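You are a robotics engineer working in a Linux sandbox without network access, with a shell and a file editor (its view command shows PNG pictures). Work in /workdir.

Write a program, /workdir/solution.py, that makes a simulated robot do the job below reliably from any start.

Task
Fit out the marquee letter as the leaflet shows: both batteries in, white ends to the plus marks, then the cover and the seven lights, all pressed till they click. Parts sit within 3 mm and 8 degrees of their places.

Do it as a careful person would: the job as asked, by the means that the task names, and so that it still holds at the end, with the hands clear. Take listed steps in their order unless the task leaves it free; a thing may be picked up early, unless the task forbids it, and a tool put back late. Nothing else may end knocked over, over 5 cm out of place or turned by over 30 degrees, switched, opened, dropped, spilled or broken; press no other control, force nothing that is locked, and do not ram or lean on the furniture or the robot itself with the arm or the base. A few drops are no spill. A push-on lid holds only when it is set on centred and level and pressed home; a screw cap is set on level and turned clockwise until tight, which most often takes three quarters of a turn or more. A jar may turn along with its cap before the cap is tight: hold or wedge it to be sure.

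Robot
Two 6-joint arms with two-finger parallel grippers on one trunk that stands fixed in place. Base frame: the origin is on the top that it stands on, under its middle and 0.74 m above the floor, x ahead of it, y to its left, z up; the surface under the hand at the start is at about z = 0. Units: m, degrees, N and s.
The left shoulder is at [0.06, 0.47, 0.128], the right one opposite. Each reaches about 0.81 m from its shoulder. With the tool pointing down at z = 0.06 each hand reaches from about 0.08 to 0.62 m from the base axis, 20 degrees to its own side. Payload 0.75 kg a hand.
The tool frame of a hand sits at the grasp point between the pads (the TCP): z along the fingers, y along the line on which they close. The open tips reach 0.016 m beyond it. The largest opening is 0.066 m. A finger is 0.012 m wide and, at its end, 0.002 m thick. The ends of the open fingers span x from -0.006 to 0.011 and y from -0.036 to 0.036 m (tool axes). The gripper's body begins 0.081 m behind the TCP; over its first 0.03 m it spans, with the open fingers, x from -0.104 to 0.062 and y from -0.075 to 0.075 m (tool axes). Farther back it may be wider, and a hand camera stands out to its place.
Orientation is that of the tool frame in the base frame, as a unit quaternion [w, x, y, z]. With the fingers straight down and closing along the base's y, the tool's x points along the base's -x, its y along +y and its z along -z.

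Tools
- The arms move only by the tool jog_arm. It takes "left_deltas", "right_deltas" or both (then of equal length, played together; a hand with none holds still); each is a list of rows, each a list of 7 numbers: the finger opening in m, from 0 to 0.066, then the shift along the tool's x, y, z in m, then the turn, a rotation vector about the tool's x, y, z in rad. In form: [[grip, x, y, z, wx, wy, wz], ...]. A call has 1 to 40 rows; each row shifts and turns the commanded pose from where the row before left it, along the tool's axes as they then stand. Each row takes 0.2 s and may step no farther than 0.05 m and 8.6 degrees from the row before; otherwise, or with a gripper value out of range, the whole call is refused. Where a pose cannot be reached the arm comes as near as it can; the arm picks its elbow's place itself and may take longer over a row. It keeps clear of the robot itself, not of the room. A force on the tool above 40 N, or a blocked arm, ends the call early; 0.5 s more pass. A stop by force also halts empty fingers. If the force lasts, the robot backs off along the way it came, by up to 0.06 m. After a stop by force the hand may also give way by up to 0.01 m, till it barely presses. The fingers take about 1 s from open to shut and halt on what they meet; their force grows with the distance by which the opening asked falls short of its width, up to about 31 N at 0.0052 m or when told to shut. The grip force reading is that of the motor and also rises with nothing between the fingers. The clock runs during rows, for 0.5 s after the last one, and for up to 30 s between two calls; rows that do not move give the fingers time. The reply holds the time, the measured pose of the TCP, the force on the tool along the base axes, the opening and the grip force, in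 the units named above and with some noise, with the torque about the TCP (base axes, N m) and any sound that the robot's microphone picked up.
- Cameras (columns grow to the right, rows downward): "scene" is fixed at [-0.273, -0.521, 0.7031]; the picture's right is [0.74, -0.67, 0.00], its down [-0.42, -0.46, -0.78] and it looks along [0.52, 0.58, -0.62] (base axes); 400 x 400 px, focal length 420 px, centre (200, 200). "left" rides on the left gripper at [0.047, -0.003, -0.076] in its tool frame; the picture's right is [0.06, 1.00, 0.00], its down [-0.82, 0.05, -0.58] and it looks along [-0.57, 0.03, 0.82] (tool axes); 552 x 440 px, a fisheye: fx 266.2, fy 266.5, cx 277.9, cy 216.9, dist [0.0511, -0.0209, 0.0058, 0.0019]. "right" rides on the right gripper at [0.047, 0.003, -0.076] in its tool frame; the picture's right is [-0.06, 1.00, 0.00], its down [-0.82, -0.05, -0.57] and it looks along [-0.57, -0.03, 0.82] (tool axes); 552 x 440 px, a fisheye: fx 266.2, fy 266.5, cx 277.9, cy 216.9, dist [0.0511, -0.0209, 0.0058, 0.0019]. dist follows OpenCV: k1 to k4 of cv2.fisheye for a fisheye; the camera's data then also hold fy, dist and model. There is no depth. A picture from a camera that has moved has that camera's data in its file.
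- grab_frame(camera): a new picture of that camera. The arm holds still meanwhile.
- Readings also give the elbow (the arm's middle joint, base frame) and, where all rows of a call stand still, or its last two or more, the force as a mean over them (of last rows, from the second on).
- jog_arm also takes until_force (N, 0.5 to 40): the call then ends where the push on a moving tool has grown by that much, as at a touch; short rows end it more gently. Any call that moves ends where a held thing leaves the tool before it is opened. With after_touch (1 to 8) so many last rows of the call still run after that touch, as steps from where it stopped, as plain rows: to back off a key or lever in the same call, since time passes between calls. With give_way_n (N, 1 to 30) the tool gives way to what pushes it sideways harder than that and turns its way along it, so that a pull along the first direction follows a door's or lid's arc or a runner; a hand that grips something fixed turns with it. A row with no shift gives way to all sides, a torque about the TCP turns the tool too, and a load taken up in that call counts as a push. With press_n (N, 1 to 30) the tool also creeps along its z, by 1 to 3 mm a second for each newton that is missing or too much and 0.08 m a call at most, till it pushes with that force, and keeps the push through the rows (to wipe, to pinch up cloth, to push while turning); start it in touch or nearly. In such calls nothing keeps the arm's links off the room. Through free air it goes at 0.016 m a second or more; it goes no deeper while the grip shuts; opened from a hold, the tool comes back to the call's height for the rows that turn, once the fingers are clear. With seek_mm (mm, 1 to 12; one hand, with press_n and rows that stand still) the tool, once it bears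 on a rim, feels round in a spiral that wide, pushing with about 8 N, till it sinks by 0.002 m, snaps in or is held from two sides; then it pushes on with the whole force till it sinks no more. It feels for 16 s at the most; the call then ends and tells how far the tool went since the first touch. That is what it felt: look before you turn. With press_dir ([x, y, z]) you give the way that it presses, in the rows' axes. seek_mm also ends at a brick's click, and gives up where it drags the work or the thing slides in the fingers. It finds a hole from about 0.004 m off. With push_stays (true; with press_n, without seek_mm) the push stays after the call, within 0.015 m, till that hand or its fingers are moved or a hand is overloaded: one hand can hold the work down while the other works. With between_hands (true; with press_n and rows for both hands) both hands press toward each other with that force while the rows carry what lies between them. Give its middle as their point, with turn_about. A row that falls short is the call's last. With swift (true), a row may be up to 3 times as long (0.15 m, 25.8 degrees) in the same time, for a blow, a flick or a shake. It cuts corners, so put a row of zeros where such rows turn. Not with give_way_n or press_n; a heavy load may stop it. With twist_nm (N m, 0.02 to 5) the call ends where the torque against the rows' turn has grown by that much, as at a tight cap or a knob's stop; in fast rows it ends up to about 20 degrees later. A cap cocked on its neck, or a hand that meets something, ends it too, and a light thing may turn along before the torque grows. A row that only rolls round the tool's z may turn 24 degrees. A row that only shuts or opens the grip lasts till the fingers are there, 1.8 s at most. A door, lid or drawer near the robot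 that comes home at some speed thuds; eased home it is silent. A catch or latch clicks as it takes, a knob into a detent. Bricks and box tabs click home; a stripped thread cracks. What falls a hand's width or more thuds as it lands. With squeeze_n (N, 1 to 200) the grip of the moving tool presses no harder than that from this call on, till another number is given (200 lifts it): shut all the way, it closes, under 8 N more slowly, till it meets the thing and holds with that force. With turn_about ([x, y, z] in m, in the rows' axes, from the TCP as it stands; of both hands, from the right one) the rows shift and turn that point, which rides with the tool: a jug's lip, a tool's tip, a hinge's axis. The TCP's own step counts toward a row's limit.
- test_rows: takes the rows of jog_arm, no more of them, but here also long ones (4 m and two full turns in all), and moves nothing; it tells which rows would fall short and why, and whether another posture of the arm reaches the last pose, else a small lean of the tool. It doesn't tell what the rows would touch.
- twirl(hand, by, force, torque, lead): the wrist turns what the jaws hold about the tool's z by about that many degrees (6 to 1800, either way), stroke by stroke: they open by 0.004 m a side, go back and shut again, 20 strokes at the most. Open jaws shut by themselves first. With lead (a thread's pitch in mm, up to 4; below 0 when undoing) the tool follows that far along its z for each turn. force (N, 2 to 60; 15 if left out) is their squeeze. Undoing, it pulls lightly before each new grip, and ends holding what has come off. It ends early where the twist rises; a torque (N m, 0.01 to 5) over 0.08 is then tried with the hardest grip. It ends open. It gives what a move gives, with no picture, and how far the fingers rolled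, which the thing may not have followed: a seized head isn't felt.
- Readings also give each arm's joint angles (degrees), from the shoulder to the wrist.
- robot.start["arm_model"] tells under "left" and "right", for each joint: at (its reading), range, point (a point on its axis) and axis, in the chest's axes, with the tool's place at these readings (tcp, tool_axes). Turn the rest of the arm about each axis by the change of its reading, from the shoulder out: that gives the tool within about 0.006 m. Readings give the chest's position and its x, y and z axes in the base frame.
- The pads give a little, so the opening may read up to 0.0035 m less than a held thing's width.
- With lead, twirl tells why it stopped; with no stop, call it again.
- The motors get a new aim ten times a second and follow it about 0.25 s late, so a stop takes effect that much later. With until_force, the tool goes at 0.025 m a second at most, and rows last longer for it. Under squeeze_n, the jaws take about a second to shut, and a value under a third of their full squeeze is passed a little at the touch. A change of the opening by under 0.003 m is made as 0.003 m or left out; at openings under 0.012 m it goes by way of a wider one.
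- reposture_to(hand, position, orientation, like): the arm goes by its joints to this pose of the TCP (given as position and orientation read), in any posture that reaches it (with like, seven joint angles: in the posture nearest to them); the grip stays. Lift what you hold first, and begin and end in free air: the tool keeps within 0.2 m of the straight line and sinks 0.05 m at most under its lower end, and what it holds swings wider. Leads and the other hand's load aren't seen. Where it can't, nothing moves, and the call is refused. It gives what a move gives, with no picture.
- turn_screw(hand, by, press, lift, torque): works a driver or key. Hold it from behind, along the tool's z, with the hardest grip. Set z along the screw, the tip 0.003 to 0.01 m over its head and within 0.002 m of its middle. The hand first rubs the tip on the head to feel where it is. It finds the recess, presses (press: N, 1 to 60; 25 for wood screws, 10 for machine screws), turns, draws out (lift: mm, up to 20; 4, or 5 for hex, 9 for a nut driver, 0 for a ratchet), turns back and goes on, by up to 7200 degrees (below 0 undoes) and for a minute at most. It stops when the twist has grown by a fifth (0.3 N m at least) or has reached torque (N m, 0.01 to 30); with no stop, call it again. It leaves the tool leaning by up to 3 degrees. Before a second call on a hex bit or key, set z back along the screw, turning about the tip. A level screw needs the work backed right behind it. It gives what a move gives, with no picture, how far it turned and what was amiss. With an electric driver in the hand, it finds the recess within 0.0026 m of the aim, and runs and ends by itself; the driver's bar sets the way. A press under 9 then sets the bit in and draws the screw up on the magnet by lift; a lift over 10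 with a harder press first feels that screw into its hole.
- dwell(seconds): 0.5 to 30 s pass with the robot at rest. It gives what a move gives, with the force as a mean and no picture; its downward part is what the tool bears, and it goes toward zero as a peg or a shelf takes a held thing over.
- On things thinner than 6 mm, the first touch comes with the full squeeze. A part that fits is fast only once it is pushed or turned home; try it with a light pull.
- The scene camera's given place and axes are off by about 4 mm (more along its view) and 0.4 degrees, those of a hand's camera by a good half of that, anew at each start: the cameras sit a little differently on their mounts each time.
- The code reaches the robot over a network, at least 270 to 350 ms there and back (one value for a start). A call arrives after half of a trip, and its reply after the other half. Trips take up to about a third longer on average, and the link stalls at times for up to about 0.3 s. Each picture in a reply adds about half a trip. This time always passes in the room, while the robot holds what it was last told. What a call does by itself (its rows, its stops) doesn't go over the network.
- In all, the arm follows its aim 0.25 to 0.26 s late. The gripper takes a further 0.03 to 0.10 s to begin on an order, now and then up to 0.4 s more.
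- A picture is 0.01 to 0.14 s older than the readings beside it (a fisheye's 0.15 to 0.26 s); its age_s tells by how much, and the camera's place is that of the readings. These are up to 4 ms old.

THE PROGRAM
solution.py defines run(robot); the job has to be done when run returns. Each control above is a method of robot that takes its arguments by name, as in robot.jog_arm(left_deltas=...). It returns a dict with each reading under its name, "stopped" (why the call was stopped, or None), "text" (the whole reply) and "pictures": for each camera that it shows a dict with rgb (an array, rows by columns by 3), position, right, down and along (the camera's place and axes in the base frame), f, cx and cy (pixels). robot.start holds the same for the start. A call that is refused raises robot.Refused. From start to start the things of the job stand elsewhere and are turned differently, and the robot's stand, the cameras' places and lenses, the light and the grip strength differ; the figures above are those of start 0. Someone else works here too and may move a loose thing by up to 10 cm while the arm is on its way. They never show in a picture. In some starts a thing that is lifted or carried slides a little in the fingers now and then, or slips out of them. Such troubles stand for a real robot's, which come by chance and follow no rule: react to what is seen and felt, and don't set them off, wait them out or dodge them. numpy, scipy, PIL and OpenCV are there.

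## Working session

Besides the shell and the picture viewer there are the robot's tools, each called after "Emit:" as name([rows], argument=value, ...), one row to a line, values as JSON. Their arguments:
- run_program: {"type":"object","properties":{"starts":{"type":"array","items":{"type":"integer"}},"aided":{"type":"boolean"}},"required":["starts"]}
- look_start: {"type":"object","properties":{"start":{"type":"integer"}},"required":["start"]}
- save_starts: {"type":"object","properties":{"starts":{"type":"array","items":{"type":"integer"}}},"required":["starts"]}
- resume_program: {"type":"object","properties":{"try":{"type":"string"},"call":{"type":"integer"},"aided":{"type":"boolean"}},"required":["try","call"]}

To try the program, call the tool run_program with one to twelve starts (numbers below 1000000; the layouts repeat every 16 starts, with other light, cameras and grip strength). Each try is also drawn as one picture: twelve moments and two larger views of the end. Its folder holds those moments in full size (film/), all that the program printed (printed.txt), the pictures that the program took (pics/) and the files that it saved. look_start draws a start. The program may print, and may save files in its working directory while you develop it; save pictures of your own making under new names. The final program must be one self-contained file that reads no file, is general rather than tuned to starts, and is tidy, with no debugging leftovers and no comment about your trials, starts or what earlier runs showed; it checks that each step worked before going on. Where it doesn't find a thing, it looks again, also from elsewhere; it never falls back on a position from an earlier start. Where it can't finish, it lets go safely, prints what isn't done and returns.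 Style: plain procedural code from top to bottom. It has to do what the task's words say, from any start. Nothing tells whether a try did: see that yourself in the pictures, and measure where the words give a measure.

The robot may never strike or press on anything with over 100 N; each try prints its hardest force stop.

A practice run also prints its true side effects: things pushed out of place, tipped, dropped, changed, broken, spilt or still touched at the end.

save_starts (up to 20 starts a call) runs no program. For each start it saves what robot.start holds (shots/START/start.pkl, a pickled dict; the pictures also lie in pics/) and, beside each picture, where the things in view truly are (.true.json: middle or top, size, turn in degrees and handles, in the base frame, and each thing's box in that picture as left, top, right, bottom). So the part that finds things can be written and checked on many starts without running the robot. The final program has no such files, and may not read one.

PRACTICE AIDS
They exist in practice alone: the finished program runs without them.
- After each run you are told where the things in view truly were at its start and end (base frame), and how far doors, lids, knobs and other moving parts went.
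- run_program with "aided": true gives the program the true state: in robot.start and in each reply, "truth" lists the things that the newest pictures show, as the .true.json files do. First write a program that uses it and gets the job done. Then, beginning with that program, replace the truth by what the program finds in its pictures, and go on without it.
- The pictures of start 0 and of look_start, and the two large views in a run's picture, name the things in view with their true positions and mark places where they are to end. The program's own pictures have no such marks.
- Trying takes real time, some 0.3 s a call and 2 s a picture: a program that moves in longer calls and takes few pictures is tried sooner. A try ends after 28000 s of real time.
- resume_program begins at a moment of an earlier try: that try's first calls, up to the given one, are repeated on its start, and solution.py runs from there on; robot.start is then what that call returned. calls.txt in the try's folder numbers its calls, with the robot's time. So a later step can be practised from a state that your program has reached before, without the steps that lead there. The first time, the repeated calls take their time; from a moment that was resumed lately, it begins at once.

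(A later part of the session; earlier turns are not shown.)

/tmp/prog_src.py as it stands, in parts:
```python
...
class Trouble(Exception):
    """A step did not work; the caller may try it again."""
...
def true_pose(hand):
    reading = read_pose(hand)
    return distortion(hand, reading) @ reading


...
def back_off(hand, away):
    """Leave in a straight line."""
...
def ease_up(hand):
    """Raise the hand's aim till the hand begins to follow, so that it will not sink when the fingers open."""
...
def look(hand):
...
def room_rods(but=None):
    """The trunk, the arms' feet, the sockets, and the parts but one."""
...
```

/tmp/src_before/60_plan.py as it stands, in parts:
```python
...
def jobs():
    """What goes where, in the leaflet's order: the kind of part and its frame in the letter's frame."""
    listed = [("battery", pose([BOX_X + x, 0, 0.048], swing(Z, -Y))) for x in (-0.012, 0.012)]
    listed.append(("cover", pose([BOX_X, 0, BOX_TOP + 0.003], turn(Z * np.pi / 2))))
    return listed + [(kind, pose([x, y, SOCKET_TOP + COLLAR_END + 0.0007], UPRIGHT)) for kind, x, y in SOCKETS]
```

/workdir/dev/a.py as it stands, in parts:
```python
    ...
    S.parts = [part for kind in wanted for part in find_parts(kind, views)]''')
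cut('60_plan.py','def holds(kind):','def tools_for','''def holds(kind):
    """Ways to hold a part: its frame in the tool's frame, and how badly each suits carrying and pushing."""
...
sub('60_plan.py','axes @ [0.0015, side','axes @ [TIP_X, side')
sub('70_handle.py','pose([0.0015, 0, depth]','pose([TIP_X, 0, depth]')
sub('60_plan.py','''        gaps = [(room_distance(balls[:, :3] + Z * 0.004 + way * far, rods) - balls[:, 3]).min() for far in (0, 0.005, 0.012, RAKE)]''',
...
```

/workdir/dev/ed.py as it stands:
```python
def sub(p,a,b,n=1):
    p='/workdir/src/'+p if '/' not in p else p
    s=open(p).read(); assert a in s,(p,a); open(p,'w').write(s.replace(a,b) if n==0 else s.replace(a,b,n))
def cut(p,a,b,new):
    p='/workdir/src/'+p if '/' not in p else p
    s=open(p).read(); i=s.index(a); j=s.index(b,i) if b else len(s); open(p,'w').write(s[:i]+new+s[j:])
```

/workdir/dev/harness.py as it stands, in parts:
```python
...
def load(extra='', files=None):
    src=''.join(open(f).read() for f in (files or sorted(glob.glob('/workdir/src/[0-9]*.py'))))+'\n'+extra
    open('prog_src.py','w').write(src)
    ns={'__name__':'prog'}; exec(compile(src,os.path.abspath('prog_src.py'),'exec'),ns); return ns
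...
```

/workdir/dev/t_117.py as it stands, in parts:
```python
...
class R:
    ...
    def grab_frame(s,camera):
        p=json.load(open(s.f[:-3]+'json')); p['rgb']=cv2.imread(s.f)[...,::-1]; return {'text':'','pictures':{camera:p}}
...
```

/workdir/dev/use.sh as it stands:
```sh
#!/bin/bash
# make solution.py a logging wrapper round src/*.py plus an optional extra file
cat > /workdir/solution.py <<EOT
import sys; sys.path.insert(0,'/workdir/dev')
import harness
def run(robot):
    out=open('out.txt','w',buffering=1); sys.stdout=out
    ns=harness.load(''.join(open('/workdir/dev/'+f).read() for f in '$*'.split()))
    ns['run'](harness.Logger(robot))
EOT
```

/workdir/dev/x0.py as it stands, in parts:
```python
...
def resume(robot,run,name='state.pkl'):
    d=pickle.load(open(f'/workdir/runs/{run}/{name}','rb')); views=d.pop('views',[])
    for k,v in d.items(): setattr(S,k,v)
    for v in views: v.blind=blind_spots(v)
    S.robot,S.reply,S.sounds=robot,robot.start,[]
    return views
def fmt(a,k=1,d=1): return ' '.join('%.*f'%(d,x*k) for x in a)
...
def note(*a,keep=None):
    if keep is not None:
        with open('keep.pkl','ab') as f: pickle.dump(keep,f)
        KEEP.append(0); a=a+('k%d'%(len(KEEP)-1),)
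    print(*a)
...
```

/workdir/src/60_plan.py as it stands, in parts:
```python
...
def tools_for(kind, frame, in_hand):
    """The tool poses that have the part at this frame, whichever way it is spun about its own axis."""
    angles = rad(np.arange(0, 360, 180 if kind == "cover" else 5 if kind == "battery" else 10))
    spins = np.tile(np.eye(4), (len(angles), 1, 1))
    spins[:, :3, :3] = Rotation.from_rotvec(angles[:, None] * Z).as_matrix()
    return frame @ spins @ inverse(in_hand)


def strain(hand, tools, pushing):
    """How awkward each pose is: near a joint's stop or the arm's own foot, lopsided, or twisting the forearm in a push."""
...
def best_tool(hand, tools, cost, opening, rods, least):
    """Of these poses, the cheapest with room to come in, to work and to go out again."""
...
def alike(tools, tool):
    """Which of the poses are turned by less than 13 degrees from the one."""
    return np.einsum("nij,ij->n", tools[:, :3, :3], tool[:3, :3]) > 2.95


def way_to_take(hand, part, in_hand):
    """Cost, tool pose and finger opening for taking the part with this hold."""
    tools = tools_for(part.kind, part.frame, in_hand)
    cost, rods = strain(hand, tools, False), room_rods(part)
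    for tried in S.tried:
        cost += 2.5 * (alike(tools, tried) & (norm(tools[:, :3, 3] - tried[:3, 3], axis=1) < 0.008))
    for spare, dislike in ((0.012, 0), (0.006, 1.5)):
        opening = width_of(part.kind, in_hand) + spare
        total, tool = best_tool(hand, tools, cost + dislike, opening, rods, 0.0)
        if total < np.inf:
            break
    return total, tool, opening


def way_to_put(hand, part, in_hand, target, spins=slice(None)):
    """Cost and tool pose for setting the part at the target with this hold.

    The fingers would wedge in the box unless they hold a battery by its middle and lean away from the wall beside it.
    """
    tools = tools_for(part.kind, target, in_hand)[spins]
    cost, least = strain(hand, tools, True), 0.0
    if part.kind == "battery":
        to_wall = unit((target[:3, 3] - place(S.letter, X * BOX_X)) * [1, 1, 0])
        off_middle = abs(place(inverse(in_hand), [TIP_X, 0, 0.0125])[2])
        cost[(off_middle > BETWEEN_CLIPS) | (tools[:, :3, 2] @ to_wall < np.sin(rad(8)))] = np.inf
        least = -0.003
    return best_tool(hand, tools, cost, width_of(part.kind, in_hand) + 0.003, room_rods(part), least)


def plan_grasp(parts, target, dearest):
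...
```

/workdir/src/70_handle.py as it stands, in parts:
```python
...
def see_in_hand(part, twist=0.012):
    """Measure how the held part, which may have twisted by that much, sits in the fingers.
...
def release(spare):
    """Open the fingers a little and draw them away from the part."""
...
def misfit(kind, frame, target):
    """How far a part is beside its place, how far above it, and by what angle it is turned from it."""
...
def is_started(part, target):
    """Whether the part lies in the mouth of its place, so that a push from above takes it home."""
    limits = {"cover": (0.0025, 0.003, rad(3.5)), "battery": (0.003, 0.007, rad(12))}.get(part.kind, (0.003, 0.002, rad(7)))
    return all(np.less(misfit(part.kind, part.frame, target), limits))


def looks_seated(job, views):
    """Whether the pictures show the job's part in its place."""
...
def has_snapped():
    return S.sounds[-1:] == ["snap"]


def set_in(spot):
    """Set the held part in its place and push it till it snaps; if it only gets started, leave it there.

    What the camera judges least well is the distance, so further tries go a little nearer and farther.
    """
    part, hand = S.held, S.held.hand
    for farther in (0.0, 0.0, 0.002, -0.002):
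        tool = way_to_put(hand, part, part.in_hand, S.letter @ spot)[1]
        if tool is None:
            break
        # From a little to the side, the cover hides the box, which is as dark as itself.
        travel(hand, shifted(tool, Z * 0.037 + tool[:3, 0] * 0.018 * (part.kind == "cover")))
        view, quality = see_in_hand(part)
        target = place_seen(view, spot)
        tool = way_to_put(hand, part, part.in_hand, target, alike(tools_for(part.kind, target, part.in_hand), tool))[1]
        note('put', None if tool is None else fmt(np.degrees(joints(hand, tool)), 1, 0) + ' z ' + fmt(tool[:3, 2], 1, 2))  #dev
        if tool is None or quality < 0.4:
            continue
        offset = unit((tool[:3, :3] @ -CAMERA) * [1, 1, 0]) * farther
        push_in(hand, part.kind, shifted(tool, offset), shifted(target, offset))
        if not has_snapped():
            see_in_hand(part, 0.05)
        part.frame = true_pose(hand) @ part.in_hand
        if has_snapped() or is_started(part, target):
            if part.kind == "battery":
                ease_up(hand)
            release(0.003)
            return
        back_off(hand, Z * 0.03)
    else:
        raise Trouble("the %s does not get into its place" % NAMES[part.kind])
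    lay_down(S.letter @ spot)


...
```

Emit:
resume_program(try="034_start117", call=416, aided=true)

```text
start 117: the program ran to its end; ended at 868 s after 41 calls; force stops 0; side effects: none; picture: runs/045_start117/film.png
truly, at the start (base frame, m): purple battery middle [0.078, 0.177, 0.007], turned 90.0 degrees; purple battery middle [0.251, 0.192, 0.018], turned 43.0 degrees; battery cover middle [0.369, 0.112, 0.021], turned -136.0 degrees; yellow globe light middle [0.235, -0.2, 0.032], turned -90.0 degrees; yellow globe light middle [0.305, -0.168, 0.02], turned -155.0 degrees; yellow globe light middle [0.139, -0.237, 0.009], turned -178.0 degrees; yellow globe light middle [0.212, -0.401, 0.009], turned -32.0 degrees; green globe light middle [0.264, -0.335, 0.02], turned 95.0 degrees; green globe light middle [0.183, -0.22, 0.02], turned -91.0 degrees; blue globe light middle [0.374, -0.196, 0.02], turned -38.0 degrees; red marquee letter middle [0.292, -0.05, 0.034], turned -90.0 degrees; marquee work board middle [0.293, -0.05, 0.012], turned -90.0 degrees; marquee leaflet middle [0.57, -0.015, 0.133], turned -86.0 degrees
truly, at the end (base frame, m): purple battery middle [0.198, -0.05, 0.048], turned -90.0 degrees; battery cover middle [0.211, -0.05, 0.06], turned 90.0 degrees; yellow globe light middle [0.387, 0.003, 0.055], turned -2.0 degrees; yellow globe light middle [0.387, -0.102, 0.055], turned -85.0 degrees; yellow globe light middle [0.267, -0.102, 0.056], turned -75.0 degrees; yellow globe light middle [0.267, 0.003, 0.055], turned -35.0 degrees; green globe light middle [0.327, 0.003, 0.055], turned -112.0 degrees; green globe light middle [0.327, -0.102, 0.055], turned -86.0 degrees; blue globe light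 middle [0.327, -0.05, 0.055], turned -130.0 degrees; red marquee letter middle [0.293, -0.05, 0.034], turned -90.0 degrees; marquee work board middle [0.293, -0.05, 0.012], turned -90.0 degrees; marquee leaflet middle [0.57, -0.015, 0.133], turned -86.0 degrees
```

```bash
cd /workdir && cut -c1-170 runs/044_start117/out.txt | head -50
```

```text
cut: runs/044_start117/out.txt: No such file or directory
```

```bash
cd /workdir && cut -c1-150 runs/045_start117/out.txt | head -50
```

```text
in hand 0.82 [0.2 -0.0 -0.3 | -0.0 0.1 0.0] k0
local [0.2 0.5 -0.2 | -0.0 -0.0 -0.1]
put 48 6 130 82 32 -113 z -0.02 0.75 -0.67
   q 48.0 1.9 127.7 68.8 31.5 -102.1 daim -0.2 1.8 1.1 3.2 -1.1 -3.6 p 260.9 -101.8 97.1 F 0 0 2 (11,-4,1/1)
   q 47.9 3.5 128.5 72.1 31.2 -105.8 daim -0.1 1.3 0.9 2.8 -0.2 -3.3 p 259.4 -102.5 85.4 F 0 1 2 (11,-4,1/1)
   q 47.9 4.0 128.7 72.3 31.1 -106.3 daim -0.0 0.6 0.3 0.8 0.1 -1.1 p 258.6 -103.3 80.4 F -0 0 1 (11,-4,1/0)
   q 47.9 4.4 128.9 72.9 31.0 -107.0 daim -0.0 0.5 0.1 0.7 -0.0 -0.8 p 258.7 -103.7 77.8 F 0 1 3 (11,-4,0/0)
   q 47.7 4.7 129.0 73.8 31.7 -108.4 daim 0.0 0.3 0.1 0.6 0.0 -0.9 p 256.7 -103.7 75.9 F 0 0 2 (11,-4,1/1)
   q 48.0 5.3 129.0 74.7 30.7 -109.2 daim 0.6 0.3 0.0 0.6 -0.6 -0.6 p 258.9 -102.3 73.1 F 2 1 3 (11,-4,1/0)
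   q 48.1 4.7 129.2 73.5 30.7 -108.1 daim -0.5 -1.2 0.1 -0.6 0.3 0.6 p 257.3 -104.2 74.2 F 2 2 -3 (11,-3,1/0)
   q 48.0 4.8 128.9 73.8 30.8 -108.0 daim -0.0 1.0 -0.9 0.4 0.1 -0.1 p 258.6 -103.0 75.5 F -3 -3 1 (11,-4,1/0)
approach 8 0.5 0.2 1.0 a0.2
   q 47.9 5.3 128.9 74.9 31.0 -109.2 daim 0.0 0.4 0.9 0.8 -0.2 -1.0 p 258.4 -102.1 73.4 F -0 0 2 (11,-4,1/1)
   q 47.8 5.4 129.1 75.9 31.2 -110.4 daim 0.0 0.3 0.1 0.7 -0.1 -0.8 p 258.5 -102.1 73.0 F -0 1 4 (11,-4,1/1)
   q 47.7 5.4 129.1 75.9 31.2 -110.5 daim 0.0 0.2 0.2 -0.1 -0.1 -0.2 p 258.7 -102.4 72.8 F 0 -0 7 (12,-3,1/1)
   q 47.7 5.4 129.3 76.6 31.1 -111.2 daim 0.0 0.2 0.2 -0.2 -0.1 -0.1 p 258.7 -102.3 72.7 F -2 -2 10 (11,-4,0/1)
   q 47.7 5.5 129.1 75.8 31.1 -110.4 daim 0.0 0.2 0.2 -0.2 -0.1 -0.0 p 259.1 -102.3 72.6 F -2 -2 10 (11,-3,1/1)
   q 47.7 5.5 129.2 76.6 31.0 -111.3 daim 0.0 0.2 0.2 -0.2 -0.1 -0.0 p 259.4 -101.9 72.7 F -1 0 14 (11,-4,0/1)
   q 47.9 5.4 129.1 75.9 30.5 -110.6 daim 0.0 0.2 0.2 -0.3 -0.1 0.0 p 259.7 -102.1 72.7 F 0 0 14 (11,-4,1/1)
   q 47.7 5.5 129.1 75.8 30.9 -110.8 daim 0.0 0.2 0.2 -0.3 -0.1 0.0 p 259.8 -102.4 72.5 F -2 -2 16 (11,-3,1/2)
push 9.9:2(11,-4,1/1) 9.5:4(11,-4,1/1) 9.3:7(12,-3,1/1) 9.2:10(11,-4,0/1) 9.1:10(11,-3,1/1) 9.2:14(11,-4,0/1) 9.2:14(11,-4,1/1) 9.0:16(11,-3,1/2) side
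   q 47.7 5.4 129.0 75.5 30.8 -109.4 daim 0.0 -1.5 -1.1 1.0 0.9 0.9 p 260.1 -102.6 72.7 F 0 1 3 (11,-4,2/2)
in hand 0.59 [-0.7 -0.0 0.4 | 1.1 -1.2 -1.2] k1
in hand 0.69 [0.5 0.0 0.5 | -0.9 -0.0 0.9] k2
local [-0.2 0.3 0.2 | -0.1 0.1 -0.2]
put 77 6 129 -78 32 112 z 0.62 0.39 -0.68
   q 76.7 1.9 128.3 -75.3 32.5 102.3 daim 0.7 1.9 1.8 -4.0 -0.5 4.5 p 255.5 -94.9 103.0 F 1 1 3 (11,-6,1/2)
   q 77.0 2.9 128.5 -76.5 32.0 104.0 daim 0.2 1.0 0.2 -1.1 -0.5 1.6 p 252.8 -93.3 95.6 F 0 1 2 (12,-6,1/2)
   q 76.9 3.5 128.6 -77.4 31.8 105.0 daim -0.0 0.7 -0.0 -0.8 0.1 0.9 p 253.2 -92.8 92.2 F 1 0 2 (11,-6,2/1)
   q 77.1 4.3 129.0 -79.3 32.0 107.4 daim 0.0 0.6 0.3 -0.7 0.1 1.0 p 252.8 -93.7 86.2 F 0 1 1 (11,-6,2/1)
   q 77.0 4.5 128.9 -78.1 31.9 106.1 daim -0.6 0.2 -0.7 0.4 -0.2 -0.5 p 252.5 -94.0 84.4 F -2 -4 0 (12,-6,1/1)
   q 77.0 4.8 128.6 -78.1 32.0 106.2 daim -0.1 0.3 -0.3 -0.1 -0.1 0.1 p 253.2 -93.0 83.7 F -1 -3 0 (11,-6,1/1)
approach 6 -0.3 -0.4 -0.8 a0.1
   q 77.0 5.2 128.6 -78.4 32.0 106.8 daim 0.0 0.5 1.1 -0.8 -0.1 1.0 p 253.7 -93.2 81.2 F 0 0 2 (12,-6,2/1)
   q 77.0 5.4 128.8 -79.5 31.9 107.9 daim 0.0 0.4 0.1 -0.8 -0.1 1.0 p 254.0 -93.1 80.4 F -3 -1 7 (11,-6,1/1)
   q 77.0 5.6 128.9 -80.3 31.9 108.8 daim 0.0 0.2 0.1 -0.1 -0.1 0.3 p 254.0 -92.8 79.0 F -2 -1 8 (11,-6,2/2)
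   q 77.0 5.9 128.9 -81.1 31.9 109.6 daim 0.0 0.3 0.1 -0.3 -0.1 0.5 p 254.3 -92.5 77.8 F -0 1 8 (11,-6,2/3)
   q 76.8 5.9 128.9 -80.6 31.5 109.3 daim 0.0 0.3 0.1 -0.3 -0.1 0.5 p 254.4 -92.7 76.9 F 1 1 7 (11,-6,2/3)
   q 76.8 6.0 129.0 -81.1 31.5 110.0 daim 0.0 0.2 0.1 -0.1 -0.1 0.3 p 254.6 -92.6 76.5 F -1 -1 10 (11,-6,1/3)
   q 76.8 6.1 128.8 -80.7 31.6 109.5 daim 0.0 0.2 0.1 0.1 -0.1 0.2 p 254.8 -92.5 76.0 F 1 0 10 (11,-6,2/4)
   q 76.8 6.6 129.0 -81.3 31.4 110.4 daim 0.0 0.2 0.1 0.1 -0.1 0.2 p 254.3 -92.7 72.4 F 2 4 8 (11,-6,2/4)
push 7.7:2(12,-6,2/1) 6.9:7(11,-6,1/1) 5.5:8(11,-6,2/2) 4.3:8(11,-6,2/3) 3.4:7(11,-6,2/3) 3.0:10(11,-6,1/3) 2.5:10(11,-6,2/4) -1.1:8(11,-6,2/4) side 1
   q 77.0 6.6 129.1 -82.0 31.7 110.9 daim 0.0 -0.6 -0.6 -1.6 0.6 0.4 p 254.1 -92.7 72.4 F 1 2 2 (11,-6,2/3)
seated 0.70 0.9 0.7 0 k3
True
```

```bash
cd /workdir && cat > solution.py <<'E'
def run(robot):
    s=robot.start
    print(' | '.join(l for l in s['text'].split('\n') if l.startswith(('right_pos','right_mean','right_joint','heard'))))
    for t in robot.grab_frame(camera='right').get('truth',[]):
        if 'yellow' in t['name'] and t['centre'][0]<0.3 and t['centre'][1]<-0.05: print(t['centre'],t['yaw'],t['tilt'],t['foot_top_z'])
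E
```

```text
(no output)
```

Emit:
resume_program(try="034_start117", call=427, aided=true)

```text
start 117: the program ran to its end; ended at 818 s after 1 calls; force stops 0; side effects: marquee bulb is still touched; picture: runs/046_start117/film.png
truly, at the start (base frame, m): purple battery middle [0.078, 0.177, 0.007], turned 90.0 degrees; purple battery middle [0.251, 0.192, 0.018], turned 43.0 degrees; battery cover middle [0.369, 0.112, 0.021], turned -136.0 degrees; yellow globe light middle [0.235, -0.2, 0.032], turned -90.0 degrees; yellow globe light middle [0.305, -0.168, 0.02], turned -155.0 degrees; yellow globe light middle [0.139, -0.237, 0.009], turned -178.0 degrees; yellow globe light middle [0.212, -0.401, 0.009], turned -32.0 degrees; green globe light middle [0.264, -0.335, 0.02], turned 95.0 degrees; green globe light middle [0.183, -0.22, 0.02], turned -91.0 degrees; blue globe light middle [0.374, -0.196, 0.02], turned -38.0 degrees; red marquee letter middle [0.292, -0.05, 0.034], turned -90.0 degrees; marquee work board middle [0.293, -0.05, 0.012], turned -90.0 degrees; marquee leaflet middle [0.57, -0.015, 0.133], turned -86.0 degrees
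truly, at the end (base frame, m): battery cover middle [0.21, -0.049, 0.06], turned 90.0 degrees; yellow globe light middle [0.386, 0.004, 0.055], turned -2.0 degrees; yellow globe light middle [0.387, -0.102, 0.056], turned -85.0 degrees; yellow globe light middle [0.267, -0.1, 0.061], turned -16.0 degrees; yellow globe light middle [0.267, 0.004, 0.055], turned -35.0 degrees; green globe light middle [0.327, 0.004, 0.055], turned -112.0 degrees; green globe light middle [0.327, -0.102, 0.056], turned -86.0 degrees; blue globe light middle [0.326, -0.05, 0.055], turned -130.0 degrees; red marquee letter middle [0.292, -0.049, 0.034], turned -90.0 degrees; marquee work board middle [0.293, -0.05, 0.012], turned -90.0 degrees; marquee leaflet middle [0.57, -0.015, 0.133], turned -86.0 degrees
right_position: [0.258, -0.1022, 0.069] | right_mean force: [0.17, -0.61, 7.68] | right_joint angles: [48.2, 5.8, 0.0, 129.0, 75.1, 30.4, -108.5]
[0.267, -0.1, 0.061] -16.0 8 [0.041, 0.081]
```

Emit:
resume_program(try="034_start117", call=434, aided=true)

```text
start 117: the program ran to its end; ended at 828 s after 1 calls; force stops 0; side effects: marquee bulb is still touched; picture: runs/047_start117/film.png
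truly, at the start (base frame, m): purple battery middle [0.078, 0.177, 0.007], turned 90.0 degrees; purple battery middle [0.251, 0.192, 0.018], turned 43.0 degrees; battery cover middle [0.369, 0.112, 0.021], turned -136.0 degrees; yellow globe light middle [0.235, -0.2, 0.032], turned -90.0 degrees; yellow globe light middle [0.305, -0.168, 0.02], turned -155.0 degrees; yellow globe light middle [0.139, -0.237, 0.009], turned -178.0 degrees; yellow globe light middle [0.212, -0.401, 0.009], turned -32.0 degrees; green globe light middle [0.264, -0.335, 0.02], turned 95.0 degrees; green globe light middle [0.183, -0.22, 0.02], turned -91.0 degrees; blue globe light middle [0.374, -0.196, 0.02], turned -38.0 degrees; red marquee letter middle [0.292, -0.05, 0.034], turned -90.0 degrees; marquee work board middle [0.293, -0.05, 0.012], turned -90.0 degrees; marquee leaflet middle [0.57, -0.015, 0.133], turned -86.0 degrees
truly, at the end (base frame, m): battery cover middle [0.21, -0.05, 0.06], turned 90.0 degrees; yellow globe light middle [0.386, 0.003, 0.055], turned -2.0 degrees; yellow globe light middle [0.387, -0.102, 0.056], turned -85.0 degrees; yellow globe light middle [0.266, -0.099, 0.059], turned -15.0 degrees; yellow globe light middle [0.266, 0.003, 0.055], turned -35.0 degrees; green globe light middle [0.326, 0.004, 0.055], turned -111.0 degrees; green globe light middle [0.327, -0.102, 0.055], turned -86.0 degrees; blue globe light middle [0.326, -0.05, 0.055], turned -130.0 degrees; red marquee letter middle [0.292, -0.05, 0.034], turned -90.0 degrees; marquee work board middle [0.293, -0.05, 0.012], turned -90.0 degrees; marquee leaflet middle [0.57, -0.015, 0.133], turned -86.0 degrees
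right_position: [0.2572, -0.1006, 0.0668] | right_mean force: [1.13, 4.57, 16.74] | right_joint angles: [48.5, 6.2, 0.0, 129.0, 75.8, 29.9, -109.8]
[0.266, -0.099, 0.059] -15.0 13 [0.038, 0.08]
```

```bash
cd /workdir && cat > dev/t_depth.py <<'E'
import sys,glob,re,numpy as np
ray=np.array([-0.0455,0,0.086]); ray/=np.linalg.norm(ray); up=np.array([ray[2],0,-ray[0]])
rows=[]
for pat in sys.argv[1:]:
  for f in sorted(glob.glob('/workdir/runs/%s*/out.txt'%pat)):
    kind=None
    for l in open(f):
        w=l.replace('[',' ').replace(']',' ').split()
        if l.startswith('====='): kind=w[1]; looks=[]; n=0
        elif l.startswith('in hand'): looks.append([float(w[2]),np.array([float(x) for x in w[3:6]]),float(w[8]),w[-1]])
        elif l.startswith('SLID'): looks[-1][:3]=[float(w[1]),np.array([float(x) for x in w[2:5]]),float(w[7])]
        elif l.startswith('put') and w[1]!='None': z=[float(x) for x in w[8:11]]
        elif l.startswith('push') and kind in('blue','green','yellow') and len(looks)==2 and n==0:
            n=1; i=w.index('side'); fw=np.array(z[:2])/np.linalg.norm(z[:2]); side=np.array([float(w[i+1]),float(w[i+2])])
            rows.append((f.split('/')[-2],kind,'snap' in l,looks[0][0],looks[0][1]@ray,looks[0][1]@up,looks[1][0],looks[1][1]@ray,looks[1][1]@up,looks[1][1][1],side@fw,looks[1][3]))
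A=np.array([r[2:-1] for r in rows],float)
print(len(A),'cols: ok q1 ray1 up1 q2 ray2 up2 y2 fwd'); print(A.mean(0).round(2)); print(A.std(0).round(2)); print('median',np.median(A,0).round(2))
print('corr fwd~ray1,ray2',np.corrcoef(A[:,8],A[:,2])[0,1].round(2),np.corrcoef(A[:,8],A[:,5])[0,1].round(2),'ray1~ray2',np.corrcoef(A[:,2],A[:,5])[0,1].round(2))
for a,b in((-9,-1.5),(-1.5,-1),(-1,-.5),(-.5,0),(0,.5),(.5,1),(1,9)):
    m=(A[:,5]>=a)&(A[:,5]<b)
    if m.any(): print('ray2 %.1f..%.1f n %d miss %d fwd %.2f q2 %.2f'%(a,b,m.sum(),(1-A[m,0]).sum(),A[m,8].mean(),A[m,4].mean()))
for r in rows:
    if not r[2] or abs(r[7])>1.3: print(r[0],r[1],r[2],' '.join('%.2f'%x for x in r[3:-1]),r[-1])
E
python dev/t_depth.py 021 022 023 024 032; sed -n 20,133p src/30_parts.py
```

```text
239 cols: ok q1 ray1 up1 q2 ray2 up2 y2 fwd
[ 0.96  0.84  0.48  0.02  0.76 -0.63 -0.17  0.09 -0.26]
[0.19 0.08 0.73 1.04 0.09 0.66 0.27 0.15 0.82]
median [ 1.    0.85  0.47  0.02  0.77 -0.67 -0.19  0.1  -0.31]
corr fwd~ray1,ray2 0.02 -0.01 ray1~ray2 -0.06
ray2 -9.0..-1.5 n 15 miss 1 fwd -0.14 q2 0.74
ray2 -1.5..-1.0 n 41 miss 2 fwd -0.37 q2 0.75
ray2 -1.0..-0.5 n 99 miss 4 fwd -0.34 q2 0.76
ray2 -0.5..0.0 n 61 miss 2 fwd -0.11 q2 0.79
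ray2 0.0..0.5 n 15 miss 0 fwd -0.02 q2 0.79
ray2 0.5..1.0 n 2 miss 0 fwd -0.24 q2 0.79
ray2 1.0..9.0 n 6 miss 0 fwd -0.87 q2 0.76
022_start49 green True 0.81 0.37 -0.71 0.75 -1.92 -0.22 0.30 -1.15 k22
022_start50 green False 0.85 0.24 1.26 0.97 -0.22 -0.23 0.00 0.40 k18
022_start50 green False 0.79 0.14 1.66 0.56 -1.65 -0.31 0.10 0.90 k27
022_start50 yellow True 0.79 0.83 0.78 0.85 1.42 0.52 0.20 -1.79 k37
022_start51 green True 0.92 -0.31 1.87 0.84 -1.52 -0.12 -0.00 0.03 k31
022_start52 blue True 0.88 1.88 -1.84 0.66 -1.42 -0.52 0.10 0.77 k14
023_start54 yellow True 0.90 -0.12 1.52 0.73 2.55 -0.12 0.20 0.09 k38
023_start55 green True 0.87 0.18 -0.13 0.71 -1.51 -0.35 -0.10 0.01 k26
023_start55 yellow True 0.92 -0.53 -0.28 0.84 -1.38 -0.39 -0.10 -0.20 k45
023_start56 blue True 0.82 1.57 -0.19 0.72 -1.78 -0.49 -0.00 0.11 k14
023_start56 green True 0.82 0.20 1.12 0.70 2.29 -0.48 -0.20 -1.48 k18
023_start57 green True 0.80 0.83 0.78 0.70 -1.38 -0.39 0.10 0.21 k18
023_start58 green True 0.85 0.42 1.35 0.87 -1.78 -0.26 0.40 -0.19 k22
023_start59 green False 0.80 1.56 0.04 0.90 -0.93 -0.38 0.10 1.06 k25
023_start59 yellow True 0.82 -0.59 -1.67 0.75 2.54 2.25 -0.10 -0.78 k35
023_start60 yellow True 0.87 1.41 -0.95 0.71 2.55 -0.12 0.10 -0.58 k33
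023_start61 green True 0.63 -0.74 -0.73 0.77 -2.00 -0.49 0.40 -1.01 k21
023_start61 green False 0.92 0.07 0.94 0.79 -0.89 -0.24 0.20 2.51 k28
023_start62 blue True 0.85 1.21 -0.15 0.65 -1.46 -0.66 0.10 -0.64 k14
023_start63 green True 0.62 -0.03 -0.58 0.61 -1.38 -0.17 0.50 -3.23 k18
023_start63 yellow False 0.85 -0.19 0.58 0.70 -1.47 -0.21 0.00 -0.50 k44
023_start66 blue True 0.88 1.48 -0.23 0.88 -1.55 -0.48 -0.10 0.08 k14
023_start68 blue True 0.90 1.87 0.31 0.67 -1.47 -0.44 0.10 -0.50 k14
023_start68 green False 1.00 0.47 -0.88 0.82 -1.21 -0.07 0.30 -0.51 k25
024_start67 green False 0.77 -0.53 -0.28 0.72 -0.72 0.07 0.20 -0.32 k23
024_start71 blue True 0.93 0.47 1.04 0.85 -1.38 -0.39 0.10 -0.00 k16
024_start71 yellow True 0.89 -0.34 -0.86 0.87 -1.64 -0.53 -0.10 -0.66 k48
024_start76 green True 0.82 0.67 0.24 0.64 -1.65 -0.31 0.10 -1.71 k18
032_start102 green False 0.80 0.66 0.69 0.76 -0.67 -0.24 0.00 -0.02 k22
032_start103 blue True 0.95 0.40 0.10 0.77 -1.55 -0.48 0.30 0.31 k14
032_start104 blue True 0.75 0.55 -0.39 0.68 -1.73 -0.58 -0.30 1.19 k14
032_start105 green True 0.90 0.89 0.24 0.65 -1.65 -0.31 0.00 0.02 k18
032_start95 yellow False 0.72 0.65 -1.24 0.82 -0.49 -0.15 -0.00 -0.82 k26
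032_start96 green True 0.85 1.34 -1.67 0.68 -1.51 -0.35 0.20 -0.28 k18
032_start96 yellow True 0.85 0.17 0.32 0.70 -1.34 -0.25 0.00 -1.33 k34
032_start96 yellow True 0.93 0.19 -2.50 0.72 -1.69 -0.22 -0.00 0.20 k41
032_start97 blue True 0.78 0.37 1.22 0.79 -1.33 -0.48 0.20 -0.81 k20
032_start98 blue True 0.88 0.88 0.69 0.79 -1.42 -0.30 0.00 0.68 k14
032_start99 blue True 0.85 -0.07 1.21 0.75 -1.33 -0.48 0.20 0.11 k20
    """A ball's outline as seen from the eye; angle 0 is on the side to which z points."""
    sight, share = unit(eye - middle), radius / norm(eye - middle)
    side = unit(np.cross(sight, Z))
    return arc(middle + sight * radius * share, radius * np.sqrt(1 - share ** 2), np.cross(side, sight), side, angles)


def rod_outline(radius, stations, eye):
    """The two flanks of a rod along z, as seen from the eye."""
    toward = unit(eye * [1, 1, 0])
    grazing = np.arccos(min(1.0, radius / (norm(eye[:2]) + 1e-9)))
    points, inward, _ = arc(0, radius, toward, np.cross(Z, toward), np.repeat([-grazing, grazing], len(stations)))
    return points + np.tile(stations, 2)[:, None] * Z, inward, np.tile(Z, (len(points), 1))


def rim_outline(radius, station, facing, eye, angles):
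    """The rim of a rod's end that faces along z (1) or against it (-1), where it bounds the rod."""
    near = unit(eye * [1, 1, 0]) * (-1 if (eye[2] - station) * facing > 0 else 1)
    points, _, tangents = arc(station * Z, radius, near, np.cross(Z, near), angles)
    return points, np.tile(-facing * Z, (len(points), 1)), tangents


def chosen(outline, keep):
    return tuple(array[keep] for array in outline)


def behind_ball(points, middle, radius, eye):
    sight = unit(points - eye)
    return norm(np.cross(middle - eye, sight), axis=-1) < radius


def light_outline(kind, eye):
    globe = ball_outline(np.zeros(3), GLOBE - 0.0003, eye, rad(np.arange(0, 360, 10)))
    if unit(eye)[2] > -0.55:
        globe = chosen(globe, ~behind_ball(globe[0], Z * 0.009, COLLAR * 1.15, eye)
                       & ~(behind_ball(globe[0], Z * 0.019, COLLAR * 1.15, eye)))
    white = [rod_outline(COLLAR, np.linspace(0.0105, COLLAR_END - 0.001, 6), eye),
             rim_outline(COLLAR, COLLAR_END, 1, eye, rad([-58, -48, 48, 58]))]
    tip = [rod_outline(STEM, np.linspace(COLLAR_END + 0.0015, STEM_END - 0.0035, 4), eye),
           rim_outline(STEM_TIP, STEM_END, 1, eye, rad(np.arange(-36, 37, 18)))]
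    white += [chosen(part, ~behind_ball(part[0], Z * (COLLAR_END - 0.006), COLLAR, eye)) for part in tip]
    white = [chosen(part, ~behind_ball(part[0], np.zeros(3), GLOBE + 0.0007, eye)) for part in white]
    return [(kind, globe)] + [("white", part) for part in white]


def battery_outline(kind, eye):
    angles = rad(np.arange(-50, 51, 20))
    near = unit(eye * [1, 1, 0])
    band = arc(CELL_BAND * Z, CELL, near, np.cross(Z, near), angles)
    return [(kind, rod_outline(CELL, np.linspace(-CELL_HALF + 0.002, CELL_BAND - 0.002, 14), eye)),
            (kind, rim_outline(CELL, -CELL_HALF, -1, eye, angles)),
            (kind, (band[0], np.tile(-Z, (len(angles), 1)), band[2])),
            ("white", rod_outline(CELL, np.linspace(CELL_BAND + 0.002, CELL_HALF - 0.002, 6), eye))]


def rectangle(half):
    return half * np.array([(-1, -1), (1, -1), (1, 1), (-1, 1)])


def cover_outline(kind, eye):
    points, inward = border(rectangle(PLATE), 0.0, 0.003)
    points[((eye - points) * inward).sum(1) < 0, 2] = -0.0015
    return [("dark", (points, inward, np.cross(inward, Z)))]


def outline(kind, eye):
    return {"battery": battery_outline, "cover": cover_outline}.get(kind, light_outline)(kind, eye)


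def outline_length(kind, frame, view, camera):
    """How many points of the part's outline the picture would show."""
    points = np.vstack([edge[0] for _, edge in outline(kind, place(inverse(frame), camera[:3, 3]))])
    return (~hidden(view, project(view, camera, place(frame, points)))).sum()


def tone_of(kind, frame, view, camera):
    """The colour that the cover, or another part's white end, has in this picture."""
    if kind == "cover":
        pixels = project(view, camera, place(frame, border(rectangle(PLATE - 0.009), 0.0)[0]))
    else:
        pixels = project(view, camera, place(frame, np.linspace(0.013, 0.022 if kind == "battery" else 0.024, 7)[:, None] * Z))
    shown = ~hidden(view, pixels)
    return np.median(sample(view.rgb, pixels[shown] if shown.any() else pixels), 0)


def fit_part(kind, frame, shots, spread, reaches=(6, 4, 2.5, 2), only=None, shaded=False):
    """Fit a part's frame to its outline in the shots, each a view and its camera's pose.

    The spread tells how far the frame may be off. Gives the frame and the share of edges that fit.
    """
    guess, blur, prior = frame, 0.0, np.diag(np.r_[spread, 0.3] ** -2.0)
    for reach in reaches:
        edges, expected = [], 0
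        for view, camera in shots:
            tone = tone_of(kind, frame, view, camera) if shaded or kind == "cover" else None
            for name, (points, inward, tangents) in outline(kind, place(inverse(frame), camera[:3, 3])):
                if len(points) and only in (None, name):
                    axes = frame[:3, :3].T
                    pixels, normals = image_normals(view, camera, place(frame, points), inward @ axes, tangents @ axes)
                    offsets, found = find_edges(view, name, pixels, normals, reach, 3.5, tone)
                    expected += (~hidden(view, pixels)).sum()
                    edges.append((view, camera, points[found], normals[found], (pixels + normals * offsets[:, None])[found]))

        def misses(trial):
            return np.concatenate([((targets - project(view, camera, place(trial, points))) * normals).sum(1)
                                   for view, camera, points, normals, targets in edges]) - blur

        for iteration in range(3):
            miss = misses(frame)
            slopes = np.stack([(miss - misses(nudged(frame, e * 1e-5))) / 1e-5 for e in np.eye(6)] + [np.ones_like(miss)], 1)
            weights = 0.3 / (max(0.5, reach / 3 / (1 + iteration)) ** 2 + miss ** 2)
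            step = np.linalg.solve(slopes.T @ (slopes * weights[:, None]) + prior,
                                   slopes.T @ (weights * miss) + prior @ np.r_[difference(guess, frame), -blur])
            frame, blur = nudged(frame, step[:6]), blur + step[6]
    return frame, (abs(misses(frame)) < 0.9).sum() / max(expected, 20)
```

```bash
cd /workdir && python - <<'E'
import sys; sys.path.insert(0,'dev')
from ed import *
sub('60_plan.py','''def way_to_take(hand, part, in_hand):
    """Cost, tool pose and finger opening for taking the part with this hold."""
    tools = tools_for(part.kind, part.frame, in_hand)
    cost, rods = strain(hand, tools, False), room_rods(part)
    for tried in S.tried:
        cost += 2.5 * (alike(tools, tried) & (norm(tools[:, :3, 3] - tried[:3, 3], axis=1) < 0.008))
''','''def staleness(tools):
    """An extra cost for the poses that were tried before."""
    return 2.5 * sum(alike(tools, tried) & (norm(tools[:, :3, 3] - tried[:3, 3], axis=1) < 0.008) for tried in S.tried)


def way_to_take(hand, part, in_hand):
    """Cost, tool pose and finger opening for taking the part with this hold."""
    tools = tools_for(part.kind, part.frame, in_hand)
    cost, rods = strain(hand, tools, False) + staleness(tools), room_rods(part)
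''')
sub('60_plan.py','''        least = -0.003
    return best_tool(''','''        least = -0.003
    elif part.kind in LIGHTS:
        cost += staleness(tools)
    return best_tool(''')
sub('70_handle.py','''.get(part.kind, (0.003, 0.002, rad(7)))''','''.get(part.kind, (0.002, 0.0015, rad(7)))''')
cut('70_handle.py','''        if not has_snapped():
            see_in_hand(part, 0.05)''','''    else:
        raise Trouble("the %s does not get''','''        known = has_snapped() or see_in_hand(part, 0.05)[1] > 0.4 or part.kind == "cover"
        part.frame = true_pose(hand) @ part.in_hand
        note('left at', known, fmt(misfit(part.kind, part.frame, target), 1000)) if not has_snapped() else 0  #dev
        if has_snapped() or (known and is_started(part, target)):
            if part.kind == "battery":
                ease_up(hand)
            release(0.003)
            return
        S.tried.append(tool)
        back_off(hand, Z * 0.03)
''')
sub('70_handle.py','''    What the camera judges least well is the distance, so further tries go a little nearer and farther.''','''    A part that jams is drawn out again. The camera judges distance least well, so later tries go a little nearer and farther.''')
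E
cat > dev/xr.py <<'E'
def letter_truth(tag):
    S.robot.grab_frame(camera='right'); print(tag,[(t['name'][:3],t['centre'],t['tilt']) for t in S.robot.truth if 'letter' in t['name'] or ('yellow' in t['name'] and t['centre'][0]<0.3 and t['centre'][1]<-0.05)])
def run(robot):
    resume(robot,'034_start117'); job=S.jobs[-1]; S.sounds=job.sounds; part=S.held
    q=see_in_hand(part,0.05)[1]; part.frame=true_pose('right')@part.in_hand
    print(q,misfit('yellow',part.frame,S.letter@job.spot)); S.tried.append(true_pose('right'))
    letter_truth('jam')
    for i in range(3): back_off('right',Z*0.01); letter_truth('up')
    try: set_in(job.spot)
    except Trouble as t: print(t)
    if not S.held: print(looks_seated(job,[look('right')]))
E
dev/use.sh x0.py xr.py
```

```text
(no output)
```

Emit:
resume_program(try="034_start117", call=443, aided=true)

```text
start 117: the program ran to its end; ended at 886 s after 28 calls; force stops 0; side effects: none; picture: runs/048_start117/film.png
truly, at the start (base frame, m): purple battery middle [0.078, 0.177, 0.007], turned 90.0 degrees; purple battery middle [0.251, 0.192, 0.018], turned 43.0 degrees; battery cover middle [0.369, 0.112, 0.021], turned -136.0 degrees; yellow globe light middle [0.235, -0.2, 0.032], turned -90.0 degrees; yellow globe light middle [0.305, -0.168, 0.02], turned -155.0 degrees; yellow globe light middle [0.139, -0.237, 0.009], turned -178.0 degrees; yellow globe light middle [0.212, -0.401, 0.009], turned -32.0 degrees; green globe light middle [0.264, -0.335, 0.02], turned 95.0 degrees; green globe light middle [0.183, -0.22, 0.02], turned -91.0 degrees; blue globe light middle [0.374, -0.196, 0.02], turned -38.0 degrees; red marquee letter middle [0.292, -0.05, 0.034], turned -90.0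 degrees; marquee work board middle [0.293, -0.05, 0.012], turned -90.0 degrees; marquee leaflet middle [0.57, -0.015, 0.133], turned -86.0 degrees
truly, at the end (base frame, m): battery cover middle [0.21, -0.051, 0.06], turned 90.0 degrees; yellow globe light middle [0.386, 0.003, 0.055], turned -2.0 degrees; yellow globe light middle [0.386, -0.103, 0.055], turned -84.0 degrees; yellow globe light middle [0.267, -0.103, 0.056], turned -76.0 degrees; yellow globe light middle [0.266, 0.002, 0.055], turned -35.0 degrees; green globe light middle [0.326, 0.003, 0.055], turned -111.0 degrees; green globe light middle [0.326, -0.103, 0.055], turned -85.0 degrees; blue globe light middle [0.326, -0.05, 0.055], turned -130.0 degrees; red marquee letter middle [0.292, -0.051, 0.034], turned -90.0 degrees; marquee work board middle [0.293, -0.05, 0.012], turned -90.0 degrees; marquee leaflet middle [0.57, -0.015, 0.133], turned -86.0 degrees
```

```bash
cd /workdir && d=$(ls -d runs/0*_start117 | tail -1); sed 's/([0-9,-]*\/\([0-9]*\))/\/\1/g' $d/out.txt | cut -c1-190 | head -40; grep -n "push\|=====\|in hand\|SLID" runs/032_start102/out.txt | sed -n '/green/,$p' | cut -c1-100 | head -24
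```

```text
in hand 0.16 [0.1 -0.4 -0.1 | -0.2 0.1 0.3] k0
SLID 0.39 [3.4 -0.0 -0.2 | 0.3 4.0 -0.4]
0.39473684210526316 (np.float64(0.002713524966268727), np.float64(-0.00042315576553127177), np.float64(0.009547787876352978))
jam [('yel', [0.266, -0.099, 0.059], 15), ('red', [0.292, -0.05, 0.034], 0)]
up [('yel', [0.265, -0.1, 0.064], 12), ('red', [0.292, -0.051, 0.034], 0)]
up [('yel', [0.263, -0.101, 0.071], 12), ('red', [0.292, -0.051, 0.034], 0)]
up [('yel', [0.262, -0.102, 0.081], 12), ('red', [0.292, -0.051, 0.034], 0)]
in hand 0.50 [-1.2 -0.7 -1.6 | 0.1 0.0 -0.1] k1
SLID 0.74 [-2.9 -0.2 -1.4 | 0.8 10.3 -1.3]
local [-0.5 -0.6 0.2 | -0.1 0.0 0.1]
put 80 10 135 -104 41 141 z 0.72 0.46 -0.52
approach 6 -0.4 0.1 -0.3 a0.6
push 8.7:2/1 8.2:6/3 6.2:4/3 5.4:8/3 5.2:7/3 3.6:8/3 2.8:11/3 -0.4:6/4 side 0.5 -0.3 ['snap']
seated 0.80 0.9 0.8 2 k2
True
47:===== green right cost 0.7 direct call 192
51:in hand 0.82 [1.4 1.2 -0.6 | 0.7 0.3 -0.4] k17
52:in hand 0.69 [0.6 0.1 -0.8 | -0.8 0.2 0.6] k18
56:push 10.3:1 9.9:4 9.2:6 7.9:5 7.4:7 6.2:7 5.9:10 5.3:10 4.8:9 4.8:13 4.8:13 4.7:13 4.6:14 1.2:15 
58:===== green right cost 1.6 direct call 238
62:in hand 0.80 [0.3 1.3 0.9 | -0.5 0.1 0.5] k21
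63:in hand 0.76 [0.1 0.0 -0.7 | -0.2 0.1 0.2] k22
67:push 9.8:3 9.4:6 9.3:8 9.3:10 9.4:10 9.4:12 9.3:13 9.2:16 side 0.4 -0.1 []
68:in hand 0.59 [-0.1 0.1 -0.2 | 0.5 -0.8 -0.4] k23
69:in hand 0.60 [0.4 0.2 -0.8 | -0.4 0.1 0.3] k24
73:push 8.4:4 7.4:7 5.8:7 5.2:8 5.0:11 4.9:11 4.8:11 4.7:12 4.6:15 4.3:16 4.1:17 4.0:20 3.8:20 3.4:2
74:in hand 0.64 [-0.7 -0.1 -1.7 | 1.1 0.6 -1.0] k25
75:===== press right call 306
78:push 9.2:1 5.8:2 4.8:4 4.1:8 4.0:8 3.9:11 3.8:13 3.3:14 3.2:16 2.9:16 2.8:18 2.3:19 2.1:20 1.9:21
79:===== press right call 333
82:push 5.6:0 1.8:2 -2.4:1 -7.3:2 side 0.1 -0.7 []
83:===== green left cost 0.4 direct call 347
87:===== rake right cost -0.0 -0.26 -0.97 0.00 call 380
92:===== green right cost 4.7 RELAY call 425
96:in hand 0.67 [0.0 1.6 -0.5 | -0.2 -0.4 -2.5] k29
100:===== green left cost 1.5 direct call 456
104:in hand 0.85 [0.2 0.4 0.2 | -0.4 -0.1 0.5] k32
105:in hand 0.92 [0.4 -0.2 -0.9 | -0.5 0.1 0.5] k33
109:push 7.8:3 7.5:5 6.0:5 5.7:6 5.6:8 4.6:7 4.1:8 4.2:8 4.0:11 3.7:11 3.0:11 2.8:13 -1.0:12 side 1.
```

```bash
cd /workdir && cat > dev/xr.py <<'E'
def letter_truth(tag):
    S.robot.grab_frame(camera='right'); print(tag,[(t['name'][:3],t['centre'],t['tilt']) for t in S.robot.truth if 'letter' in t['name'] or ('green' in t['name'])])
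def run(robot):
    resume(robot,'032_start102'); f=open('/workdir/runs/032_start102/keep.pkl','rb'); K=[pickle.load(f) for i in range(25)]
    for i,j in enumerate(S.jobs): j.done=i<5; j.sounds=[]
    job=S.jobs[5]; S.sounds=job.sounds; S.tried=[]; S.parts=[]; S.opening['right']=0.0; S.letter=K[24][6]
    part=S.held=SimpleNamespace(kind='green',hand='right',in_hand=K[24][3],grip=robot.start['right_gripper_width'],frame=np.eye(4))
    q=see_in_hand(part,0.05)[1]; part.frame=true_pose('right')@part.in_hand
    print(q,misfit('green',part.frame,S.letter@job.spot)); S.tried.append(true_pose('right'))
    letter_truth('jam')
    for i in range(3): back_off('right',Z*0.01); letter_truth('up')
    try: set_in(job.spot)
    except Trouble as t: print(t)
    if not S.held: print(looks_seated(job,[look('right')]))
E
dev/use.sh x0.py xr.py; sed -n 300,307p runs/032_start102/calls.txt
```

```text
300 574.0 s jog_arm
301 575.5 s jog_arm
302 576.9 s jog_arm
303 578.8 s jog_arm
304 579.1 s grab_frame
305 581.4 s jog_arm
306 584.1 s jog_arm
307 592.2 s jog_arm
```

Emit:
resume_program(try="032_start102", call=303, aided=true)

```text
start 102: the program ran to its end; ended at 713 s after 81 calls; force stops 0; side effects: none; picture: runs/049_start102/film.png
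truly, at the start (base frame, m): purple battery middle [0.11, 0.243, 0.007], turned 38.0 degrees; purple battery middle [0.233, 0.199, 0.018], turned -145.0 degrees; battery cover middle [0.386, 0.12, 0.021], turned -58.0 degrees; yellow globe light middle [0.235, -0.2, 0.032], turned -90.0 degrees; yellow globe light middle [0.344, -0.257, 0.02], turned -2.0 degrees; yellow globe light middle [0.198, -0.231, 0.02], turned 73.0 degrees; yellow globe light middle [0.222, -0.398, 0.009], turned -124.0 degrees; green globe light middle [0.235, -0.234, 0.032], turned -90.0 degrees; green globe light middle [0.265, -0.379, 0.009], turned -139.0 degrees; blue globe light middle [0.377, -0.179, 0.02], turned 51.0 degrees; red marquee letter middle [0.292, -0.05, 0.034], turned -90.0 degrees; marquee work board middle [0.293, -0.05, 0.012], turned -90.0 degrees; marquee leaflet middle [0.554, -0.014, 0.133], turned -94.0 degrees
truly, at the end (base frame, m): purple battery middle [0.222, -0.051, 0.049], turned -90.0 degrees; purple battery middle [0.198, -0.051, 0.048], turned -90.0 degrees; battery cover middle [0.21, -0.051, 0.06], turned -90.0 degrees; yellow globe light middle [0.235, -0.2, 0.032], turned -90.0 degrees; yellow globe light middle [0.344, -0.257, 0.02], turned -2.0 degrees; yellow globe light middle [0.198, -0.231, 0.02], turned 73.0 degrees; yellow globe light middle [0.222, -0.398, 0.009], turned -124.0 degrees; green globe light middle [0.326, 0.003, 0.056], turned -118.0 degrees; green globe light middle [0.326, -0.104, 0.055], turned -145.0 degrees; blue globe light middle [0.326, -0.051, 0.055], turned -133.0 degrees; marquee work board middle [0.293, -0.05, 0.012], turned -90.0 degrees; red marquee letter middle [0.292, -0.051, 0.034], turned -90.0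 degrees; marquee leaflet middle [0.554, -0.014, 0.133], turned -94.0 degrees
```

```bash
cd /workdir && d=$(ls -d runs/0*_start102 | tail -1); sed 's/([0-9,-]*\/\([0-9]*\))/\/\1/g' $d/out.txt | cut -c1-190 | head -30
```

```text
in hand 0.68 [-0.7 -0.1 -1.1 | 1.2 -1.3 -1.0] k0
0.6842105263157895 (np.float64(0.0032008300724949202), np.float64(0.004200195346135763), np.float64(0.034186009168382735))
jam [('gre', [0.327, 0.003, 0.056], 3), ('gre', [0.327, -0.099, 0.059], 14), ('red', [0.292, -0.05, 0.034], 0)]
up [('gre', [0.327, 0.003, 0.056], 3), ('gre', [0.327, -0.099, 0.062], 14), ('red', [0.292, -0.05, 0.034], 0)]
up [('gre', [0.327, 0.003, 0.056], 3), ('gre', [0.328, -0.101, 0.069], 14), ('red', [0.292, -0.05, 0.034], 0)]
up [('gre', [0.327, 0.003, 0.056], 3), ('gre', [0.328, -0.101, 0.079], 14), ('red', [0.292, -0.05, 0.034], 0)]
in hand 0.74 [0.8 -0.2 -0.6 | -0.5 0.1 0.4] k1
local [0.0 -0.7 0.0 | 0.0 0.2 -0.2]
put 66 11 118 -56 34 89 z 0.61 0.22 -0.76
approach 6 0.1 -0.3 0.5 a0.7
push 9.0:2/15 8.0:4/15 7.2:6/13 6.0:8/13 5.8:9/13 5.5:10/13 5.2:12/13 4.9:13/15 4.8:16/15 4.8:14/15 4.6:17/16 4.5:20/16 4.5:20/16 4.1:20/16 3.9:24/16 3.8:25/17 3.6:25/17 3.4:26/18 3.1:27/19 
in hand 0.61 [-0.7 0.4 -0.7 | -0.7 0.4 0.6] k2
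left at True 3.4 4.9 29.3
in hand 0.62 [-0.2 -0.3 -0.1 | -1.2 0.0 1.1] k3
SLID 0.79 [-1.8 -0.2 2.1 | -1.1 14.4 1.2]
local [-0.5 -0.6 -0.3 | -0.2 -0.0 -0.1]
put None
in hand 0.85 [-0.2 0.1 0.3 | 0.4 -0.1 -0.4] k4
local [-0.4 -0.5 -0.1 | 0.0 0.1 -0.2]
put 63 8 133 -124 24 138 z 0.64 0.51 -0.57
approach 6 -0.2 -0.2 -1.0 a1.1
push 9.7:5/2 9.5:7/2 9.4:9/2 9.4:9/2 9.1:12/2 9.1:12/2 9.0:15/2 8.8:16/3 8.9:17/2 side 0.2 1.8 []
in hand 0.71 [-0.4 -0.1 0.1 | 0.9 -2.5 -1.2] k5
left at True 4.1 9.8 50.9
in hand 0.85 [0.4 0.0 -0.2 | -0.3 -0.1 0.4] k6
local [-0.8 -0.6 0.0 | 0.1 0.1 -0.0]
put 41 10 128 96 30 -124 z 0.15 0.78 -0.61
approach 8 -0.1 -0.4 -1.5 a0.1
push 7.4:6/4 6.4:8/1 5.2:6/1 4.8:9/1 3.7:9/1 3.5:11/1 -0.1:9/1 side -0.9 0.2 ['snap']
seated 0.61 1.3 0.4 3 k7
```

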